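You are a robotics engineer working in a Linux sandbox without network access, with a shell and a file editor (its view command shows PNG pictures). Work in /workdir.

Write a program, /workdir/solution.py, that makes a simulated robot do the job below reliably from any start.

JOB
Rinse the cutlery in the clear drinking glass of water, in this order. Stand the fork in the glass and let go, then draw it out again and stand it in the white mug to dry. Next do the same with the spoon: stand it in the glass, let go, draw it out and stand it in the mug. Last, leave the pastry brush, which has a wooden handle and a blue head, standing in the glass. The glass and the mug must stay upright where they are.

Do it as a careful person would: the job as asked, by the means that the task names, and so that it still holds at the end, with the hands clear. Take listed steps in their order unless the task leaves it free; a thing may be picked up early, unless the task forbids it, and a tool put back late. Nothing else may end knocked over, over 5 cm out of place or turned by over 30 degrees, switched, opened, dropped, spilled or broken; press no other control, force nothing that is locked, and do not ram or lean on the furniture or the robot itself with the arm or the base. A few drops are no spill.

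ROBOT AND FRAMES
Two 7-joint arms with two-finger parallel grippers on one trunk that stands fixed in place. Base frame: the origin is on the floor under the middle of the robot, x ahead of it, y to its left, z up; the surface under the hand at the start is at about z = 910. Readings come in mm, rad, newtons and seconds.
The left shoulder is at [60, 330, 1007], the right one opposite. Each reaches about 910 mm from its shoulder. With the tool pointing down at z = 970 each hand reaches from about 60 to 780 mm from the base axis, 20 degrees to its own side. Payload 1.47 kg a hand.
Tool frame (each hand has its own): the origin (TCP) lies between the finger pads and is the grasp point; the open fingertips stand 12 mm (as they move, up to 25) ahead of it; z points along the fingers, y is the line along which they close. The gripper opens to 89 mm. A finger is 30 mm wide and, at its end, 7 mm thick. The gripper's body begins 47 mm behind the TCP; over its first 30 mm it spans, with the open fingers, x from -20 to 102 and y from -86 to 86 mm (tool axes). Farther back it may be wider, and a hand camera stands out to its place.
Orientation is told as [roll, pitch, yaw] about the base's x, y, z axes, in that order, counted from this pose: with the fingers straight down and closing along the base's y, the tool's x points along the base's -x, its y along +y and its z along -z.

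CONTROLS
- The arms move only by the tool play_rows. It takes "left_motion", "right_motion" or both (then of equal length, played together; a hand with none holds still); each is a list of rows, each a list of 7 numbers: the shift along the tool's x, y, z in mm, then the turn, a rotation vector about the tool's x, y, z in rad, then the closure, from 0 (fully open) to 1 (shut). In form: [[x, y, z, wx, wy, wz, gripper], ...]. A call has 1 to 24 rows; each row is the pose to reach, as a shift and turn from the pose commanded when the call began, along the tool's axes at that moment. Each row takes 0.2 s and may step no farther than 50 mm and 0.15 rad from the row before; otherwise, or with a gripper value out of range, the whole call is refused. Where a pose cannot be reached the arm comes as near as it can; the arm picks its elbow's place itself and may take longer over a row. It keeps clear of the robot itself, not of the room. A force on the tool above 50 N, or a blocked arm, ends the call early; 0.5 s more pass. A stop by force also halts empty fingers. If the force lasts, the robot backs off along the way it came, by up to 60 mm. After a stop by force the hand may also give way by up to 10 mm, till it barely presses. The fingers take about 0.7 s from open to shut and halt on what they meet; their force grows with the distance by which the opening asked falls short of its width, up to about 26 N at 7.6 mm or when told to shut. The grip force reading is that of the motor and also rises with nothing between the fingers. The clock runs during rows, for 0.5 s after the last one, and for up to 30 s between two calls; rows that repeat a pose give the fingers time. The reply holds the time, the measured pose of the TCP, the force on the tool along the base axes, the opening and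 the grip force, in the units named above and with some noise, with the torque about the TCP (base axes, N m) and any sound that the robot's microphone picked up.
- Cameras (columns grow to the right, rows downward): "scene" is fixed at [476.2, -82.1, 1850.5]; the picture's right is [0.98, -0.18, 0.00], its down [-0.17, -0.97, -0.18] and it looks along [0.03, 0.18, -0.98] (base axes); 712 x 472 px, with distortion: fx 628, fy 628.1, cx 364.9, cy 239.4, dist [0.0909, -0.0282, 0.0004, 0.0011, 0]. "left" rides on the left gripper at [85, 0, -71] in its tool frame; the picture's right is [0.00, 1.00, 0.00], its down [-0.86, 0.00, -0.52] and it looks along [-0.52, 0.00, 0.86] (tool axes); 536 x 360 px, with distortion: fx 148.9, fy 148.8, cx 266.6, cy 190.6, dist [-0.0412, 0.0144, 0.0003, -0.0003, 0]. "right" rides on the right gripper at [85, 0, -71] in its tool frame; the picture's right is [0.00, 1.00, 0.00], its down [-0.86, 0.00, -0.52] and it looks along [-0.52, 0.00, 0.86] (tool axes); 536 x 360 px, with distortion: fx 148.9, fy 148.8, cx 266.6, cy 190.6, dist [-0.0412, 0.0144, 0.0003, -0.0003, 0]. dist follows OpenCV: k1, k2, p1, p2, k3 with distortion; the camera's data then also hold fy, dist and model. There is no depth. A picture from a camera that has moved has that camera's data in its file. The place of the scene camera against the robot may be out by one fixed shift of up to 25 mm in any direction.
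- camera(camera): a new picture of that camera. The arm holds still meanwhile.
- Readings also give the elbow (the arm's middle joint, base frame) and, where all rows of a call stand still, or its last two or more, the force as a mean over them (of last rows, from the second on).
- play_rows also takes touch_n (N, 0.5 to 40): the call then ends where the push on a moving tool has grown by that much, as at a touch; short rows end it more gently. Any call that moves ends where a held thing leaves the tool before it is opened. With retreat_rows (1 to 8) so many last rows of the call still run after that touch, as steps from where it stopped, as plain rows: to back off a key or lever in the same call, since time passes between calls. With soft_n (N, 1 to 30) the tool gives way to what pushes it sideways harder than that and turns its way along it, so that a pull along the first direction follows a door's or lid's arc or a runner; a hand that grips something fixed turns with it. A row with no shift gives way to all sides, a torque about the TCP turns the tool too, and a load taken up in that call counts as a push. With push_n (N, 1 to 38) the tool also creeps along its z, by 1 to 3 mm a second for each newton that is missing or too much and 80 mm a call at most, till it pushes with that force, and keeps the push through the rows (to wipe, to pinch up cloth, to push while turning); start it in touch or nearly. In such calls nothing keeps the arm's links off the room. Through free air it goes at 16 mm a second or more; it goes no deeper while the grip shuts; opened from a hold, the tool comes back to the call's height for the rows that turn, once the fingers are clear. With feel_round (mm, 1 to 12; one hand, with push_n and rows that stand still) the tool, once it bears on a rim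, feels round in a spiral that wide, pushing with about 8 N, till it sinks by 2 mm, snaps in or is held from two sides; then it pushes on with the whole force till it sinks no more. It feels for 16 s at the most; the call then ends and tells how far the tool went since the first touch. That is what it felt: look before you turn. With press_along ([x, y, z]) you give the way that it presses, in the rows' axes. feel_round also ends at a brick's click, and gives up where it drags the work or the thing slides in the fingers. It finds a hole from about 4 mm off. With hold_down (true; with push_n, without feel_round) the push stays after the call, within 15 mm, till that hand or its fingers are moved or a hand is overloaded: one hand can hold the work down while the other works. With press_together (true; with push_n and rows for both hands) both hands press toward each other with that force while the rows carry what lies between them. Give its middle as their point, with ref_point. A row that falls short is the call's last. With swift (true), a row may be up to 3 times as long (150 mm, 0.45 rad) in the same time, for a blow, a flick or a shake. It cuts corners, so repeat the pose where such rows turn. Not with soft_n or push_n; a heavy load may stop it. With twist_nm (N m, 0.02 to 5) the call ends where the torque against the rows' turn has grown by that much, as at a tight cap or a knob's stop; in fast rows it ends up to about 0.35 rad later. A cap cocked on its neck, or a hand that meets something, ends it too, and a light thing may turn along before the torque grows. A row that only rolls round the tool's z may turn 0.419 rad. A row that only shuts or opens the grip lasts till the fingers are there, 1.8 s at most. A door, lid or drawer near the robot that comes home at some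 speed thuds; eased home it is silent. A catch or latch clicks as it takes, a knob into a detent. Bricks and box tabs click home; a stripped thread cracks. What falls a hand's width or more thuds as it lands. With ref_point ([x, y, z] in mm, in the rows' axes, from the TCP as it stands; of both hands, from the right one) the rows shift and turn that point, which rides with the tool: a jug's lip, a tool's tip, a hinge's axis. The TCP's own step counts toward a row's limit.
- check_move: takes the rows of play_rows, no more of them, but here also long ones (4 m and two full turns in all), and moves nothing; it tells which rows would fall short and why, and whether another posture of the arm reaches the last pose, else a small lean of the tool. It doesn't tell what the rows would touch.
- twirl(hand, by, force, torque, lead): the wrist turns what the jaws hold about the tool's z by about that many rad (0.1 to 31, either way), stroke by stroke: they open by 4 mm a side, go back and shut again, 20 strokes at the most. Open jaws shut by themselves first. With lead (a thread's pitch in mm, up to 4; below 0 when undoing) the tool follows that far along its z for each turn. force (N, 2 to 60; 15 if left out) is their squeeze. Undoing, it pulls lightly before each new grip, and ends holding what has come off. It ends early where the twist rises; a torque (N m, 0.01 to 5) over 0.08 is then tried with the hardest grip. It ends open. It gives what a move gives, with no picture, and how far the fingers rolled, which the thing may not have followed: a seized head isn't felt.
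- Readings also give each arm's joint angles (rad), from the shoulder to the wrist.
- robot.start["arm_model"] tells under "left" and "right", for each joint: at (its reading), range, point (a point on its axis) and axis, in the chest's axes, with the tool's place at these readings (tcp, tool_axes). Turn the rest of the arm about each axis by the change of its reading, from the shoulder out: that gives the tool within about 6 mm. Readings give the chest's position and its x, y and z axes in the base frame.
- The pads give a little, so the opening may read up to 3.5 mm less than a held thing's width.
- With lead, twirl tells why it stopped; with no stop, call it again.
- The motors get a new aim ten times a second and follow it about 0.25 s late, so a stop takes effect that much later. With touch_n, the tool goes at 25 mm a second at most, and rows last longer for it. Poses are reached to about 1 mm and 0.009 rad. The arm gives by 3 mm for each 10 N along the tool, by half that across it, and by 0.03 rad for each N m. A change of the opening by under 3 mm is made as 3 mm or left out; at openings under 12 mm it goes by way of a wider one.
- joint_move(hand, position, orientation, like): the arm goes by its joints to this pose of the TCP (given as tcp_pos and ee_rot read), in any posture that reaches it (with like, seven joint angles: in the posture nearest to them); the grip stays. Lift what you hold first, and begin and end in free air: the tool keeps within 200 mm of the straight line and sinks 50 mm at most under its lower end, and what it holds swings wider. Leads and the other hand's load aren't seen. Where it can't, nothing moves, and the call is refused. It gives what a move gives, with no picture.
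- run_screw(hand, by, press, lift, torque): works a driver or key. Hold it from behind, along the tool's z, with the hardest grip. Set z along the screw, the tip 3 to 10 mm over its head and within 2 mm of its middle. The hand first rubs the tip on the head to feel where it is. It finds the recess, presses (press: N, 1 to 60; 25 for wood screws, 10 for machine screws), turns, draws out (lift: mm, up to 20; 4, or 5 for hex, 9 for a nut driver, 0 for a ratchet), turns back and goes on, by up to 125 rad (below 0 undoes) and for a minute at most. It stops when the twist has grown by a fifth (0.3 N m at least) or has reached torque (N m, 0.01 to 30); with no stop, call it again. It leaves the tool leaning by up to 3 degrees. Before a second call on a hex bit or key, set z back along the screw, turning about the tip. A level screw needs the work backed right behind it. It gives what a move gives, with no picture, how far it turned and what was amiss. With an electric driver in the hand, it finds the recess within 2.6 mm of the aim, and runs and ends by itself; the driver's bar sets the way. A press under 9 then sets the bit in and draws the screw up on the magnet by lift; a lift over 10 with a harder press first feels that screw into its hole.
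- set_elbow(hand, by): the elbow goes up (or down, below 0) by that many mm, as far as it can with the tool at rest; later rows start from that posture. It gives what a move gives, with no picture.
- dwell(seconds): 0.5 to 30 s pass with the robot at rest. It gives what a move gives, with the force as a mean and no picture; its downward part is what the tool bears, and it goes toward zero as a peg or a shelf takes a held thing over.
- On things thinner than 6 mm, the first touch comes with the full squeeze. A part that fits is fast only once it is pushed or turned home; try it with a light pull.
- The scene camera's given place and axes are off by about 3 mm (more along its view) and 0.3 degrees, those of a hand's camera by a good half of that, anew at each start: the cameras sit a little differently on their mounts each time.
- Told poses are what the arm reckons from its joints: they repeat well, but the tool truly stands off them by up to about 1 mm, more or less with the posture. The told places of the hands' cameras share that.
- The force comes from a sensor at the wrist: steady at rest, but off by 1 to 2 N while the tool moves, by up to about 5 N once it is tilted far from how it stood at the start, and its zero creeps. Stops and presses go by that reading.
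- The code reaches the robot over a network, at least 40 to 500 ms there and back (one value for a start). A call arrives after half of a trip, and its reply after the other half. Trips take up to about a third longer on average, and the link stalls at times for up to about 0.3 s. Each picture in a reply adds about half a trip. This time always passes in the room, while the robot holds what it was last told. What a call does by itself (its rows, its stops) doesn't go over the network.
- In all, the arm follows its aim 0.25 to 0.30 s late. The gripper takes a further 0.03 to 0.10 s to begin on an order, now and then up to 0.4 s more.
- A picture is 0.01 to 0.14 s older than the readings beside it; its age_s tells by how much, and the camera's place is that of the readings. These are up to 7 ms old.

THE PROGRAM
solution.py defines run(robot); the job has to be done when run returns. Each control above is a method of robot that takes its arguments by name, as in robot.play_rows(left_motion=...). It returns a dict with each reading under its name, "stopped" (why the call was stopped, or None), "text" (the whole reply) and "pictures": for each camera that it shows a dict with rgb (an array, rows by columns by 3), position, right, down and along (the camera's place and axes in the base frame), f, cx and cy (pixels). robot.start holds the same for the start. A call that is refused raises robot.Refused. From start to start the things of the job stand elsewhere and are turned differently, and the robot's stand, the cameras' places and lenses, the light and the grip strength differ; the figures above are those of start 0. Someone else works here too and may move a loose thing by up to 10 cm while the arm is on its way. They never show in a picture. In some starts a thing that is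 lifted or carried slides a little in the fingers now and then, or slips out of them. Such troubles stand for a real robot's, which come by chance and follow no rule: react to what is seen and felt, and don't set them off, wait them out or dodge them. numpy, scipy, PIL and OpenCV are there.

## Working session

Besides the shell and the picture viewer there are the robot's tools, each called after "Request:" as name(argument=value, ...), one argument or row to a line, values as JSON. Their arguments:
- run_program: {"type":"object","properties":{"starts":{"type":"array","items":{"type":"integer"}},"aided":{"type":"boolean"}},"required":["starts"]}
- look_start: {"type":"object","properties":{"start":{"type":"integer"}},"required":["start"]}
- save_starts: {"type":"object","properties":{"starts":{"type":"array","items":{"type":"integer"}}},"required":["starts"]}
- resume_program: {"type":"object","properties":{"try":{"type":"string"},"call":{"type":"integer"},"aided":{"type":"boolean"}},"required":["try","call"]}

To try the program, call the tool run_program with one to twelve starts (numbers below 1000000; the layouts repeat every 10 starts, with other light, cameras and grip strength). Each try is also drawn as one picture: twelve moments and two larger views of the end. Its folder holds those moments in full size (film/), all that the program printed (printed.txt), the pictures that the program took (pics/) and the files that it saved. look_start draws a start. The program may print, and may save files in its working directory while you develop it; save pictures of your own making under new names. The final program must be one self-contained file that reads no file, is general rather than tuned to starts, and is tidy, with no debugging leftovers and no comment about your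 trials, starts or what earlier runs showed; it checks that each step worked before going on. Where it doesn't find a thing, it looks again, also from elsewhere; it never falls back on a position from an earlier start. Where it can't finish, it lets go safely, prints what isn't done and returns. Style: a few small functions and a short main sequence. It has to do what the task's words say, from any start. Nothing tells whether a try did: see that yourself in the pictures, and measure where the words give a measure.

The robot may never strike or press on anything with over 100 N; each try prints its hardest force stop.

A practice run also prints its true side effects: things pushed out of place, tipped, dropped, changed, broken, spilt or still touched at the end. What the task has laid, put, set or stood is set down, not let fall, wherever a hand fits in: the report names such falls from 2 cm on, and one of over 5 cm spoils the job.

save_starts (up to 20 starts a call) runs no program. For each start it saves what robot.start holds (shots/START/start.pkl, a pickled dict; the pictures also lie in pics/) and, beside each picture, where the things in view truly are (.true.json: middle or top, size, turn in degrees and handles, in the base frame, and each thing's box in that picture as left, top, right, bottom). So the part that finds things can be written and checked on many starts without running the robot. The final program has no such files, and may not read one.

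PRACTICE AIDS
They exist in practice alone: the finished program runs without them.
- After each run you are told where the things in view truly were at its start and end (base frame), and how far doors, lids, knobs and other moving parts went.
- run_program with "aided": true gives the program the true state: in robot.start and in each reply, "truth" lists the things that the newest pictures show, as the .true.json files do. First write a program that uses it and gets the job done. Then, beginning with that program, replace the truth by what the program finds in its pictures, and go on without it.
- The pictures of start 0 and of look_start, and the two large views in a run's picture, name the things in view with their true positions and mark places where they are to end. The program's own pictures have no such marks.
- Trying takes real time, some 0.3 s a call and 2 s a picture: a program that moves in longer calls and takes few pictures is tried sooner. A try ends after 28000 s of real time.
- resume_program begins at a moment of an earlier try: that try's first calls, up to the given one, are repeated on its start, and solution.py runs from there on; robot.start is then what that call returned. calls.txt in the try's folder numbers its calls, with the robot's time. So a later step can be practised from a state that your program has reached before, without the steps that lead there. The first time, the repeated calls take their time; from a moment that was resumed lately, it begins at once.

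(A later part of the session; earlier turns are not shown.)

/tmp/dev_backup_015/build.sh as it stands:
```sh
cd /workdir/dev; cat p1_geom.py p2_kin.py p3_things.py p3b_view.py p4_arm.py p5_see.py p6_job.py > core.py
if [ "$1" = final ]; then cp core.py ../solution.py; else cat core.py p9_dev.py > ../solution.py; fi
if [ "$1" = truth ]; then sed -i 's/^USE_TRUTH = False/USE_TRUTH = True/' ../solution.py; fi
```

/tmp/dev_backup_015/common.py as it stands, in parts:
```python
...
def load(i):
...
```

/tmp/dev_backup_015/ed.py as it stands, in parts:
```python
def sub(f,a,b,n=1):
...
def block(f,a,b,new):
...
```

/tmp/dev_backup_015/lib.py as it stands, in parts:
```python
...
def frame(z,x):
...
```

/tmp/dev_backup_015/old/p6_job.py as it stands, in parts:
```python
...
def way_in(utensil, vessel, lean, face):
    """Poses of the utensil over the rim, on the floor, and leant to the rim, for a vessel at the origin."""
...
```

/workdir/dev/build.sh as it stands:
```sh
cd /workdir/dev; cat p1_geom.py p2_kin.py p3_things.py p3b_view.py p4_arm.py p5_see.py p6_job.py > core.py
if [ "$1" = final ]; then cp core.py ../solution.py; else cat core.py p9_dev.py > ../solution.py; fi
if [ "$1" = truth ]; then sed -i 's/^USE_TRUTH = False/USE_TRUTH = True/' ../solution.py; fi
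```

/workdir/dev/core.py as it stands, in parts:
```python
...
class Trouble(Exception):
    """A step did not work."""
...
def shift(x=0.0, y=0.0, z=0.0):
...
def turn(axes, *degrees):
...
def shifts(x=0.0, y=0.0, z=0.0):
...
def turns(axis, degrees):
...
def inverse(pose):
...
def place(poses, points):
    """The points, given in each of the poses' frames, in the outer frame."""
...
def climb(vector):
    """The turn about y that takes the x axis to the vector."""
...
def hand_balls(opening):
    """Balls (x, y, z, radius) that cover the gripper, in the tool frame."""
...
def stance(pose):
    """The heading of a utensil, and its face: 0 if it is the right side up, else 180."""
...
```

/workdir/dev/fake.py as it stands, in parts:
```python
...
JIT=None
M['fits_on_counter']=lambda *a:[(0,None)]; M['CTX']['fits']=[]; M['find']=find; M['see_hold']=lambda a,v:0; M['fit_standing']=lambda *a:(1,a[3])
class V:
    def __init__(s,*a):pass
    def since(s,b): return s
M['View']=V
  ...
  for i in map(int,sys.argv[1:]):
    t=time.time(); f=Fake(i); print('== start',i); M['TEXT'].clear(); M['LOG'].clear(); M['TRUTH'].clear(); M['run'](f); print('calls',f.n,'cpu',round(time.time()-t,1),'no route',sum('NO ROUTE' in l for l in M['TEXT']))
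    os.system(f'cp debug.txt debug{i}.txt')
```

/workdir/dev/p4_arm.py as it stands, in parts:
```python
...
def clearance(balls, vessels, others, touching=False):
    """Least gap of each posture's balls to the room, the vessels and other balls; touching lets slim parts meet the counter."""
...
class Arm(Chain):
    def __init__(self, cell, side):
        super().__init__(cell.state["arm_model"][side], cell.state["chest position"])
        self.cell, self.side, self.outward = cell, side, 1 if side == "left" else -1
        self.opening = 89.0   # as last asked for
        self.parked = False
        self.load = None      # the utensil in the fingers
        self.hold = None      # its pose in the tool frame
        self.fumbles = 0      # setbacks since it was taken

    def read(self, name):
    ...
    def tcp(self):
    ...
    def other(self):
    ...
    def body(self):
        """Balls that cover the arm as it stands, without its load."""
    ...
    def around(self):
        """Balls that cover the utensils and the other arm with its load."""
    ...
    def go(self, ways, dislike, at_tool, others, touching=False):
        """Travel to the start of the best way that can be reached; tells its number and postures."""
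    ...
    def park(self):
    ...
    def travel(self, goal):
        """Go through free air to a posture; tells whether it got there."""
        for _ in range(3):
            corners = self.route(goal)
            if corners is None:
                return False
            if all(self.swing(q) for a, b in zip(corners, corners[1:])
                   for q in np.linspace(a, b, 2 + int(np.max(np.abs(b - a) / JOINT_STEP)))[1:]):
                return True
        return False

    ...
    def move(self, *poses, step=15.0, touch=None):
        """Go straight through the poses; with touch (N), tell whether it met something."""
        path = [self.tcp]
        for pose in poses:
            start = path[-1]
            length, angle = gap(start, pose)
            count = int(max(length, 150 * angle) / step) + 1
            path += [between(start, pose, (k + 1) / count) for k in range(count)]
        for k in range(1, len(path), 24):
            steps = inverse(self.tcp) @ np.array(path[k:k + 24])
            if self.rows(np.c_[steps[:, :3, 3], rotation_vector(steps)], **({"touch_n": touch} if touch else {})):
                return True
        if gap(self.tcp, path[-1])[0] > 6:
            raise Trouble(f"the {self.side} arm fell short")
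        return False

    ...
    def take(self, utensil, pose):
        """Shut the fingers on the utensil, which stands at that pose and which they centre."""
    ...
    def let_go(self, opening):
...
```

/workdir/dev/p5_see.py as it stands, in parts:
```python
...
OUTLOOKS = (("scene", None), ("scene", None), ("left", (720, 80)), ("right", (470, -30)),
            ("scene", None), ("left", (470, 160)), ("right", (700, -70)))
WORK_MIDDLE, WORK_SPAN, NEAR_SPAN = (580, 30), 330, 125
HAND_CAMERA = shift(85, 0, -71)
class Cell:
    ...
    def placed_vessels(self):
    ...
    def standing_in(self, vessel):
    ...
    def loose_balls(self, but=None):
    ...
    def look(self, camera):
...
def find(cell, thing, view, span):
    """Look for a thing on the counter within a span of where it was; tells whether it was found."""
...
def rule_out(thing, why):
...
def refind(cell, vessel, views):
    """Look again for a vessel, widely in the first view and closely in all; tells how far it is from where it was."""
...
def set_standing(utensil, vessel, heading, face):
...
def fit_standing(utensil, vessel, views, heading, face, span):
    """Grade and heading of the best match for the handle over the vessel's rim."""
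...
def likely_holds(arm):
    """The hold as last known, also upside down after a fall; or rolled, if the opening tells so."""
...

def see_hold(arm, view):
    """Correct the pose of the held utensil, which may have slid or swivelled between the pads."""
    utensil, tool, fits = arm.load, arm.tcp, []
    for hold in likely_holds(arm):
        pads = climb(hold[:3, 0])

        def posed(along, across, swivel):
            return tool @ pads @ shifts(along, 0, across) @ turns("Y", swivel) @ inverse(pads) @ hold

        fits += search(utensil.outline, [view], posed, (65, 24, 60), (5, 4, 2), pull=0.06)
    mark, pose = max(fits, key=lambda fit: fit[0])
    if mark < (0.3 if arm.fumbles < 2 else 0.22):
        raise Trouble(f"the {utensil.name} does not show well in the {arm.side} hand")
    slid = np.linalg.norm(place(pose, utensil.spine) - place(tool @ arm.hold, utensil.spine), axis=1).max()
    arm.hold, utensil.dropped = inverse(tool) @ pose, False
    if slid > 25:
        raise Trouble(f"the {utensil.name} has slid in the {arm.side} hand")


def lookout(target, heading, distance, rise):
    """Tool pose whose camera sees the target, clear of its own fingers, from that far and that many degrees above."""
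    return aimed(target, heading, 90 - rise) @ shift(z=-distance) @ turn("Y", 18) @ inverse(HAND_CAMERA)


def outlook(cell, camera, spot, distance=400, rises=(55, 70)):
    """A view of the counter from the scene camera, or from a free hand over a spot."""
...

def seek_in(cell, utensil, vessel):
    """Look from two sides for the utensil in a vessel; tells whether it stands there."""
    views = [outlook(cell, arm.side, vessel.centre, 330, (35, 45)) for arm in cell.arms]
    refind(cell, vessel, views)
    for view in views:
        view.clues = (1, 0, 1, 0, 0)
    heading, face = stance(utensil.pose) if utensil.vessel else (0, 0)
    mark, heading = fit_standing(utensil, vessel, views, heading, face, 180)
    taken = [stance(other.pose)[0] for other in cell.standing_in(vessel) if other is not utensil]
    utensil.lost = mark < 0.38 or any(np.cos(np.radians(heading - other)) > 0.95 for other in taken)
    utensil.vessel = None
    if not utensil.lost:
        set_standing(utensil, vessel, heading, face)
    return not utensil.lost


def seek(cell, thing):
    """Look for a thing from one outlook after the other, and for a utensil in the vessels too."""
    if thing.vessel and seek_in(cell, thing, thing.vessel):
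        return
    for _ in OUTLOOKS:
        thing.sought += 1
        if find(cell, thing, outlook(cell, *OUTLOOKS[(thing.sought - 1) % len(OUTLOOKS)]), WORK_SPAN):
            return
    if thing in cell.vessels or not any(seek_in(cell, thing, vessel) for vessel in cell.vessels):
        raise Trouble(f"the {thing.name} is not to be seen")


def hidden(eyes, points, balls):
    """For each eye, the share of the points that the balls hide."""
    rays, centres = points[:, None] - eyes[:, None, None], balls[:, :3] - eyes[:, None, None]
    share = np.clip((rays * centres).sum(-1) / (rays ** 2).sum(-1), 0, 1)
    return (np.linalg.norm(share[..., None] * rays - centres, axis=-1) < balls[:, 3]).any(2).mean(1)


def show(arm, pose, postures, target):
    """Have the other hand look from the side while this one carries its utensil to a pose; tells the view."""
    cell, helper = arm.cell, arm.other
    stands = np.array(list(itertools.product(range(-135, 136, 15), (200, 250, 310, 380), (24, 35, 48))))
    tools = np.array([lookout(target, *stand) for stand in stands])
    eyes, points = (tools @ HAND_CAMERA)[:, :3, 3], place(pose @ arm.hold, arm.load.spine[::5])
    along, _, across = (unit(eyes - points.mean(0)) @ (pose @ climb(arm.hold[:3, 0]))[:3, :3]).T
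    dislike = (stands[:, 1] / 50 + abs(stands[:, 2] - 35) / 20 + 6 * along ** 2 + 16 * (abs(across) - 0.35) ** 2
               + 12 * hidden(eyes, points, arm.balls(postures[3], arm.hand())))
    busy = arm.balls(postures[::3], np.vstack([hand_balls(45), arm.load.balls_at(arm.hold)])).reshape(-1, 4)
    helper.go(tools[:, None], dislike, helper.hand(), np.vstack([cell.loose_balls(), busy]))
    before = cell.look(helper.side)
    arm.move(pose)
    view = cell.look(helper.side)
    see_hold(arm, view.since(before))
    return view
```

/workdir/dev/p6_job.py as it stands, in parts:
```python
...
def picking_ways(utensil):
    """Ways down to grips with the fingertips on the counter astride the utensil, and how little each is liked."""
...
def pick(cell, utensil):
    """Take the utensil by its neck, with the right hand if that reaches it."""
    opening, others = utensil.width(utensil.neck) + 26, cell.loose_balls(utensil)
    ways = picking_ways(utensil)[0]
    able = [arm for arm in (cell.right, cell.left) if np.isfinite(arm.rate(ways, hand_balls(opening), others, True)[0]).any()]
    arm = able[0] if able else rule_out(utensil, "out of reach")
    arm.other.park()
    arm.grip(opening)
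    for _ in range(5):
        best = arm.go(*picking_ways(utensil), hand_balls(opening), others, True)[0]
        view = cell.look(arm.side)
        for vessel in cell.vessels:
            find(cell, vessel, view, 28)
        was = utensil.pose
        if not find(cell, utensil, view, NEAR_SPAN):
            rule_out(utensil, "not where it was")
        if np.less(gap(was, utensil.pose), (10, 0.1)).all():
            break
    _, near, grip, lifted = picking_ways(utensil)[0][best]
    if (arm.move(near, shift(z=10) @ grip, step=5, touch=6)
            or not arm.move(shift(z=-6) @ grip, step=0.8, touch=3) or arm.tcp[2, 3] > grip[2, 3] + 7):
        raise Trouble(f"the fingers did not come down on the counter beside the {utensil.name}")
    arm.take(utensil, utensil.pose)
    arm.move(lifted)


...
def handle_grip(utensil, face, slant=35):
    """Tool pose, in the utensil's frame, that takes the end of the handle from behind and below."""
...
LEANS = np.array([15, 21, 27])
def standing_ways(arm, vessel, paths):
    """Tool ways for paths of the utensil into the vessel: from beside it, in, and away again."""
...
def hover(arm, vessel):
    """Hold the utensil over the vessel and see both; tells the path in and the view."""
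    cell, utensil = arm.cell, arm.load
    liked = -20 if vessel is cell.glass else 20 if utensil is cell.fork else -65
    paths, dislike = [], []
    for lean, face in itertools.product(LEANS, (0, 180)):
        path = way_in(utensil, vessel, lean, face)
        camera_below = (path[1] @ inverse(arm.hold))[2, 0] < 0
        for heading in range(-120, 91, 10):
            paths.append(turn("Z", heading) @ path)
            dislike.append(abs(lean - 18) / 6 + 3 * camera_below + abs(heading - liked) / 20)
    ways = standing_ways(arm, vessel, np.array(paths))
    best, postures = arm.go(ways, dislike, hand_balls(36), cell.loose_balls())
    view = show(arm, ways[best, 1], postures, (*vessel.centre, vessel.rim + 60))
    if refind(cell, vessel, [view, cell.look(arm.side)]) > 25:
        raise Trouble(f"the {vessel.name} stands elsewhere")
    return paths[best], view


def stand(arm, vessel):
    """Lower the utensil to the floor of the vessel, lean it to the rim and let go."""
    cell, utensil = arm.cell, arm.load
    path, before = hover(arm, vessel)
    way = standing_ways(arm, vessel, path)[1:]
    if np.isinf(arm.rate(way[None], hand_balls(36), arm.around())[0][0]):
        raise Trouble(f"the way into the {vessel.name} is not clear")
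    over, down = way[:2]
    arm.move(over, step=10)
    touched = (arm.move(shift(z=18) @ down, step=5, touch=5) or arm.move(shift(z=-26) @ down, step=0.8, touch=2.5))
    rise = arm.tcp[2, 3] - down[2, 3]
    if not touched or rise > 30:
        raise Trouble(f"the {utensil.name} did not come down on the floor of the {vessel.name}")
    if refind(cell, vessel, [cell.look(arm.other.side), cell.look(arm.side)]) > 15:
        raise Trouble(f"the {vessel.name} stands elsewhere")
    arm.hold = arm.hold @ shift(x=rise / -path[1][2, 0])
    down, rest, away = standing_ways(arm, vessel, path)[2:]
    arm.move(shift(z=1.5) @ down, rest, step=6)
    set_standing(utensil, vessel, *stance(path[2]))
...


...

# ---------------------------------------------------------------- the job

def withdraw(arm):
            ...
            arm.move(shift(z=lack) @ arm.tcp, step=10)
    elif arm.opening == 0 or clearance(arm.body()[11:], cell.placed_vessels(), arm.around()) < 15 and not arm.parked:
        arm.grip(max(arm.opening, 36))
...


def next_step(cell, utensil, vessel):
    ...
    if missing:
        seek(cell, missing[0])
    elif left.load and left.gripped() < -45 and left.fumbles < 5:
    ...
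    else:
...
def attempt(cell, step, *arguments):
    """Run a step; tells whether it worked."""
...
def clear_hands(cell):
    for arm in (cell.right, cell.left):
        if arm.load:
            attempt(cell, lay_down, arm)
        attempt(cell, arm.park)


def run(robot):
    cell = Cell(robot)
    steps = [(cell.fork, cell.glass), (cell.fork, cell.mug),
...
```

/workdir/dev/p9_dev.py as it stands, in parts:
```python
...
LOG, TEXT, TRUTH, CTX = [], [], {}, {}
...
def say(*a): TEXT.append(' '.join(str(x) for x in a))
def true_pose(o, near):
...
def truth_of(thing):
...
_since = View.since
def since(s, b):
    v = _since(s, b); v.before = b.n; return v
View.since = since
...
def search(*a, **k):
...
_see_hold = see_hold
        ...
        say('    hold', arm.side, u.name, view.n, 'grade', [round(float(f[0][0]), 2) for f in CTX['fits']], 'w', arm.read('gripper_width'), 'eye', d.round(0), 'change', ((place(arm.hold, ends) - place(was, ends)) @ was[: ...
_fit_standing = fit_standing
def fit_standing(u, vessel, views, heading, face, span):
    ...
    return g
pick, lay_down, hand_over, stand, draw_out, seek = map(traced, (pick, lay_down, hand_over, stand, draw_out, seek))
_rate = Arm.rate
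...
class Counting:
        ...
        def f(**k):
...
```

```bash
cd /workdir/dev; python3 - <<'EOF'
from ed import *
block('p5_see.py','def see_hold(','def lookout','''def see_hold(arm, views):
    """Correct the pose of the held utensil, which may have slid or swivelled; the views are in the tool frame."""
    utensil, fits = arm.load, []
    for hold in likely_holds(arm):
        pads = climb(hold[:3, 0])

        def posed(along, across, swivel):
            return pads @ shifts(along, 0, across) @ turns("Y", swivel) @ inverse(pads) @ hold

        fits += search(utensil.outline, views, posed, (65, 24, 60), (5, 4, 2), pull=0.06)
    mark, hold = max(fits, key=lambda fit: fit[0])
    slid = np.linalg.norm(place(hold, utensil.spine) - place(arm.hold, utensil.spine), axis=1).max()
    if mark < np.interp(slid, (10, 25), (0.2, 0.31)):
        raise Trouble(f"the {utensil.name} does not show well in the {arm.side} hand")
    arm.hold, utensil.dropped = hold, False
    if slid > 25:
        raise Trouble(f"the {utensil.name} has slid in the {arm.side} hand")


''')
sub('p5_see.py','''    before = cell.look(helper.side)
    arm.move(pose)
    view = cell.look(helper.side)
    see_hold(arm, view.since(before))
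''','''    before, start = cell.look(helper.side), arm.tcp
    arm.move(pose)
    view = cell.look(helper.side)
    see_hold(arm, [view.since(before, arm.tcp), before.since(view, start)])
''')
sub('p5_see.py','(580, 30), 330, 125','(580, 0), 300, 125')
sub('p5_see.py','range(-135, 136, 15), (200, 250, 310, 380), (24, 35, 48)','range(-130, 131, 10), (170, 210, 260, 330), (12, 24, 36, 48)')
sub('p5_see.py','stands[:, 1] / 50 + abs(stands[:, 2] - 35) / 20 + 6 * along ** 2 + 16','abs(stands[:, 1] - 200) / 50 + abs(stands[:, 2] - 30) / 20 + 20 * along ** 4 + 16')
block('p5_see.py','def seek_in(','def hidden(','''def seek(cell, thing):
    """Look for a thing on the counter from one outlook after the other."""
    for _ in OUTLOOKS:
        thing.sought += 1
        if find(cell, thing, outlook(cell, *OUTLOOKS[(thing.sought - 1) % len(OUTLOOKS)]), WORK_SPAN):
            return
    raise Trouble(f"the {thing.name} is not to be seen")


def see_standing(cell, utensil):
    """Look from two sides for the way that the utensil leans in its vessel; tells whether it clearly shows there."""
    vessel, (heading, face) = utensil.vessel, stance(utensil.pose)
    views = [outlook(cell, arm.side, vessel.centre, 330, (40, 50)) for arm in cell.arms]
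    attempt(cell, refind, cell, vessel, views)
    for view in views:
        view.clues = (1, 0, 1, 0, 0)
    mark, heading = fit_standing(utensil, vessel, views, heading, face, 180)
    if any(np.cos(np.radians(heading - stance(other.pose)[0])) > 0.9 for other in cell.standing_in(vessel) if other is not utensil):
        return False
    set_standing(utensil, vessel, heading, face)
    return mark > 0.38


''')
# ---- job
block('p6_job.py','''    down, rest, away = standing_ways(arm, vessel, path)[2:]''','# ---------------------------------------------------------------- the job','''    down, rest = standing_ways(arm, vessel, path)[2:4]
    arm.move(shift(z=1.5) @ down, rest, step=6)
    release(arm, vessel)
    view = cell.look(arm.other.side)
    refind(cell, vessel, [view, cell.look(arm.side)])
    utensil.lost = fit_standing(utensil, vessel, [view.since(before)], *stance(utensil.pose), 20)[0] < 0.25


def release(arm, vessel):
    set_standing(arm.load, vessel, *stance(arm.tcp @ arm.hold))
    arm.let_go(36)
    arm.move(arm.tcp @ shift(z=-70))


def regrip(arm, utensil):
    """Take a standing utensil by its handle; tells the tool's way up and out of the vessel."""
    cell, vessel, pose = arm.cell, utensil.vessel, utensil.pose
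    heading, face = stance(pose)
    grip = handle_grip(utensil, face)
    paths = [shift(*vessel.centre) @ turn("Z", heading) @ way_in(utensil, vessel, lean, face) @ grip for lean in LEANS]
    ways = [[pose @ grip @ shift(z=-70), pose @ grip, shift(z=8) @ down, over] for over, down, _ in paths]
    arm.other.park()
    _, grip, *out = ways[arm.go(ways, abs(LEANS - 20) / 6, hand_balls(45), cell.loose_balls(utensil))[0]]
    arm.grip(45)
    arm.move(grip, step=12)
    utensil.lost = True
    arm.take(utensil, pose)
    utensil.lost = False
    return out


def draw_out(arm, utensil):
    arm.move(*regrip(arm, utensil), step=10)


def seek_in(cell, utensil):
    """Feel for a utensil that should stand in a vessel, then look and feel again; one that fell in is drawn out."""
    vessel = utensil.vessel
    utensil.sought += 1
    if utensil.sought > 2:
        utensil.vessel, utensil.sought = None, 0
    elif utensil.sought == 2 and see_standing(cell, utensil):
        utensil.lost = False
    elif utensil.dropped:
        draw_out(cell.left, utensil)
    else:
        regrip(cell.left, utensil)
        release(cell.left, vessel)


''')
sub('p6_job.py','        seek(cell, missing[0])','        (seek_in if missing[0].vessel else seek)(cell, missing[0])')
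sub('p6_job.py','20 if utensil is cell.fork else -65','-15 if utensil is cell.fork else -75')
block('p6_job.py','    ways = picking_ways(utensil)[0]\n','    for _ in range(5)','''    for arm in (cell.right, cell.left):
        arm.other.park()
        arm.grip(opening)
        if attempt(cell, arm.go, *picking_ways(utensil), hand_balls(opening), others, True):
            break
    else:
        rule_out(utensil, "out of reach")
''')
sub('p6_job.py','''    elif arm.opening == 0 or clearance(arm.body()[11:], cell.placed_vessels(), arm.around()) < 15 and not arm.parked:''',
'''    elif arm.opening == 0 or arm.reached_in and clearance(arm.body()[11:], cell.placed_vessels(), arm.around()) < 15:''')
sub('p4_arm.py','''        self.parked = False
        self.load''','''        self.parked = False
        self.reached_in = False   # whether it has gone on from where it last travelled
        self.load''')
sub('p4_arm.py','''        """Go through free air to a posture; tells whether it got there."""
''','''        """Go through free air to a posture; tells whether it got there."""
        self.reached_in = False
''')
sub('p4_arm.py','''        path = [self.tcp]
''','''        self.reached_in, path = True, [self.tcp]
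''')
# ---- wrapper
block('p9_dev.py','def see_hold(arm, view):','_fit_standing =','''def see_hold(arm, views):
    CTX['fits'] = []; u, was, view = arm.load, arm.hold, views[0]
    LOG[view.n]['calls'].append(('hold', u.name, view.before, arm.side, arm.tcp, was))
    try: _see_hold(arm, views)
    finally:
        ends = u.spine[[5, -1]]; P = arm.tcp @ arm.hold; tr = truth_of(u); e = ''
        if tr:
            T = true_pose(tr, P); e = 'err %s prior err %s' % tuple(((place(X, ends) - place(T, ends)) @ T[:3, :3]).round(0).tolist() for X in (P, arm.tcp @ was))
        d = place(inverse(arm.hold), view.eye[None])[0]
        say('    hold', arm.side, u.name, view.n, 'grade', [round(float(f[0][0]), 2) for f in CTX['fits']], 'w', arm.read('gripper_width'), 'eye', d.round(0), 'change', ((place(arm.hold, ends) - place(was, ends)) @ was[:3, :3]).round(0)[:, [0, 2]].tolist(), e)
''')
sub('p9_dev.py','''def since(s, b):
    v = _since(s, b)''','''def since(s, b, *a):
    v = _since(s, b, *a)''')
sub('p9_dev.py','draw_out, seek = map(traced, (pick, lay_down, hand_over, stand, draw_out, seek))','draw_out, seek, seek_in = map(traced, (pick, lay_down, hand_over, stand, draw_out, seek, seek_in))')
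sub('fake.py',"M['see_hold']=lambda a,v:0;","EYES=[]; M['see_hold']=lambda a,v:EYES.append((a.load.name[0]+a.side[0],M['place'](M['inverse'](a.tcp@a.hold)@a.other.tcp,np.array([[85,0,-71.]]))[0],M['stance'](a.tcp@a.hold)[0]));")
sub('fake.py',"def since(s,b): return s","def since(s,*b): return s")
sub('fake.py',"    os.system(","    print('   ',' | '.join('%s h%.0f %.1f %.1f %.0f'%(n,h,abs(e[0])/np.linalg.norm(e),abs(e[2])/np.linalg.norm(e),np.linalg.norm(e)) for n,e,h in EYES)); EYES.clear()\n    os.system(")
sub('fake.py',"print('== start',i); ","print('== start',i,end=' '); ")
EOF
sh build.sh; export OMP_NUM_THREADS=1; (python3 fake.py 0 1 2 3 4 > /tmp/f1.txt 2>&1 & python3 fake.py 5 6 7 8 9 > /tmp/f2.txt 2>&1; wait); cat /tmp/f1.txt /tmp/f2.txt | cut -c1-220 | head -60
```

```text
== start 0 calls 318 cpu 13.4 no route 0
    fr h-100 0.2 0.5 177 | fl h-50 0.1 0.5 213 | fl h-50 0.2 0.0 184 | sr h-80 0.3 0.4 179 | sl h-50 0.2 0.3 187 | sl h10 0.7 0.1 279 | pr h-80 0.1 0.5 174 | pl h-50 0.1 0.5 208
== start 1 calls 294 cpu 14.2 no route 0
    fr h-100 0.2 0.5 177 | fl h-60 0.2 0.5 194 | fl h-10 0.3 0.2 176 | sr h-100 0.2 0.5 178 | sl h-60 0.2 0.5 194 | sl h-80 0.0 0.3 188 | pr h-100 0.1 0.5 174 | pl h-60 0.1 0.4 202
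== start 2 calls 298 cpu 11.5 no route 0
    fr h-80 0.4 0.5 180 | fl h-50 0.2 0.3 187 | fl h-10 0.3 0.2 224 | sr h-100 0.2 0.5 178 | sl h-50 0.3 0.2 177 | sl h-80 0.1 0.5 199 | pr h-100 0.2 0.5 176 | pl h-40 0.3 0.4 171
== start 3 calls 323 cpu 14.3 no route 0
    fr h-100 0.2 0.5 177 | fl h-40 0.4 0.2 175 | fl h-10 0.3 0.2 176 | sr h-80 0.3 0.6 213 | sl h-40 0.4 0.1 223 | sl h-80 0.2 0.5 194 | pr h-80 0.0 0.5 172 | pl h-40 0.4 0.1 163
== start 4 calls 299 cpu 12.8 no route 0
    fr h-100 0.3 0.4 178 | fl h-50 0.2 0.3 187 | fl h-10 0.3 0.2 176 | sr h-100 0.5 0.6 184 | sl h-50 0.3 0.2 177 | sl h-80 0.2 0.5 194 | pr h-100 0.2 0.7 175 | pl h-40 0.3 0.4 171
== start 5 calls 321 cpu 13.7 no route 0
    fr h-80 0.2 0.5 178 | fl h-50 0.3 0.1 175 | fl h0 0.4 0.4 217 | sr h-100 0.2 0.5 178 | sl h-60 0.3 0.3 183 | sl h-70 0.2 0.5 194 | pr h-100 0.1 0.5 174 | pl h-60 0.1 0.3 142
== start 6 calls 317 cpu 12.7 no route 0
    fr h-80 0.4 0.5 181 | fl h-30 0.4 0.2 175 | fl h-10 0.5 0.5 280 | sr h-80 0.3 0.4 179 | sl h-30 0.4 0.2 223 | sl h-80 0.4 0.2 223 | pr h-100 0.1 0.5 174 | pl h-30 0.3 0.2 222
== start 7 calls 331 cpu 12.9 no route 0
    fr h-100 0.2 0.5 177 | fl h10 0.7 0.4 271 | fl h-10 0.3 0.8 217 | sr h-80 0.3 0.4 179 | sl h-20 0.4 0.4 218 | sl h-60 0.3 0.3 183 | pr h-100 0.1 0.5 174 | pl h-30 0.4 0.4 167
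== start 8 calls 321 cpu 14.4 no route 0
    fr h-100 0.2 0.5 177 | fl h-30 0.4 0.2 175 | fl h-10 0.2 0.6 175 | sr h-100 0.2 0.5 178 | sl h-30 0.3 0.1 176 | sl h-70 0.4 0.2 223 | pr h-100 0.1 0.5 174 | pl h-30 0.3 0.4 167
== start 9 calls 317 cpu 12.8 no route 0
    fr h-80 0.4 0.5 180 | fl h-50 0.1 0.4 169 | fl h-10 0.7 0.1 281 | sr h-80 0.3 0.4 179 | sl h-50 0.2 0.3 187 | sl h-70 0.4 0.2 223 | pr h-100 0.1 0.5 174 | pl h-50 0.1 0.5 208
```

```bash
cd /workdir/dev; sed -i 's/(170, 210, 260, 330)/(185, 225, 275, 340)/; s/turn("Y", 18) @ inverse(HAND_CAMERA)/turn("Y", 15) @ inverse(HAND_CAMERA)/' p5_see.py; sh build.sh; export OMP_NUM_THREADS=1; (python3 fake.py 0 1 2 3 4 > /tmp/f1.txt 2>&1 & python3 fake.py 5 6 7 8 9 > /tmp/f2.txt 2>&1; wait); cat /tmp/f1.txt /tmp/f2.txt | grep -v "^== " | cut -c1-220 | head -60
```

```text
    fr h-100 0.4 0.5 195 | fl h-50 0.0 0.3 176 | fl h-50 0.2 0.1 152 | sr h-80 0.4 0.5 197 | sl h-50 0.2 0.4 164 | sl h10 0.8 0.1 278 | pr h-80 0.2 0.6 191 | pl h-50 0.2 0.5 185
    fr h-100 0.3 0.6 195 | fl h-60 0.1 0.4 183 | fl h-10 0.2 0.2 153 | sr h-100 0.3 0.6 196 | sl h-60 0.1 0.5 171 | sl h-80 0.3 0.2 191 | pr h-100 0.1 0.5 189 | pl h-60 0.1 0.4 165
    fr h-80 0.4 0.5 195 | fl h-50 0.0 0.3 175 | fl h-10 0.3 0.4 184 | sr h-100 0.3 0.6 196 | sl h-50 0.2 0.2 153 | sl h-80 0.2 0.5 213 | pr h-100 0.5 0.5 194 | pl h-40 0.2 0.3 191
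    fr h-100 0.3 0.6 195 | fl h-40 0.4 0.1 189 | fl h-10 0.2 0.2 153 | sr h-80 0.3 0.6 188 | sl h-40 0.5 0.4 223 | sl h-80 0.2 0.5 208 | pr h-80 0.1 0.7 186 | pl h-40 0.5 0.2 132
    fr h-100 0.5 0.5 196 | fl h-50 0.2 0.4 164 | fl h-10 0.2 0.2 153 | sr h-100 0.1 0.8 195 | sl h-50 0.2 0.2 153 | sl h-80 0.3 0.3 202 | pr h-100 0.1 0.8 189 | pl h-40 0.3 0.4 185
    fr h-80 0.1 0.3 189 | fl h-50 0.4 0.3 181 | fl h0 0.3 0.4 183 | sr h-100 0.3 0.6 196 | sl h-60 0.3 0.3 197 | sl h-70 0.2 0.5 208 | pr h-100 0.2 0.6 191 | pl h-60 0.2 0.2 155
    fr h-80 0.4 0.5 195 | fl h-30 0.4 0.2 238 | fl h-10 0.5 0.5 290 | sr h-80 0.4 0.5 197 | sl h-30 0.5 0.3 230 | sl h-80 0.3 0.3 197 | pr h-100 0.2 0.6 191 | pl h-30 0.5 0.3 137
    fr h-100 0.3 0.6 195 | fl h10 0.7 0.4 217 | fl h-10 0.5 0.6 285 | sr h-80 0.4 0.5 197 | sl h-20 0.3 0.4 184 | sl h-60 0.3 0.3 197 | pr h-100 0.2 0.6 191 | pl h-30 0.3 0.2 189
    fr h-100 0.3 0.6 195 | fl h-30 0.3 0.2 152 | fl h-10 0.5 0.6 285 | sr h-100 0.3 0.6 196 | sl h-30 0.5 0.3 230 | sl h-70 0.3 0.2 190 | pr h-100 0.2 0.6 191 | pl h-30 0.3 0.4 144
    fr h-80 0.4 0.5 195 | fl h-50 0.0 0.3 176 | fl h-10 0.4 0.9 289 | sr h-100 0.3 0.6 196 | sl h-50 0.2 0.4 164 | sl h-70 0.3 0.2 190 | pr h-100 0.2 0.6 191 | pl h-50 0.1 0.3 159
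```

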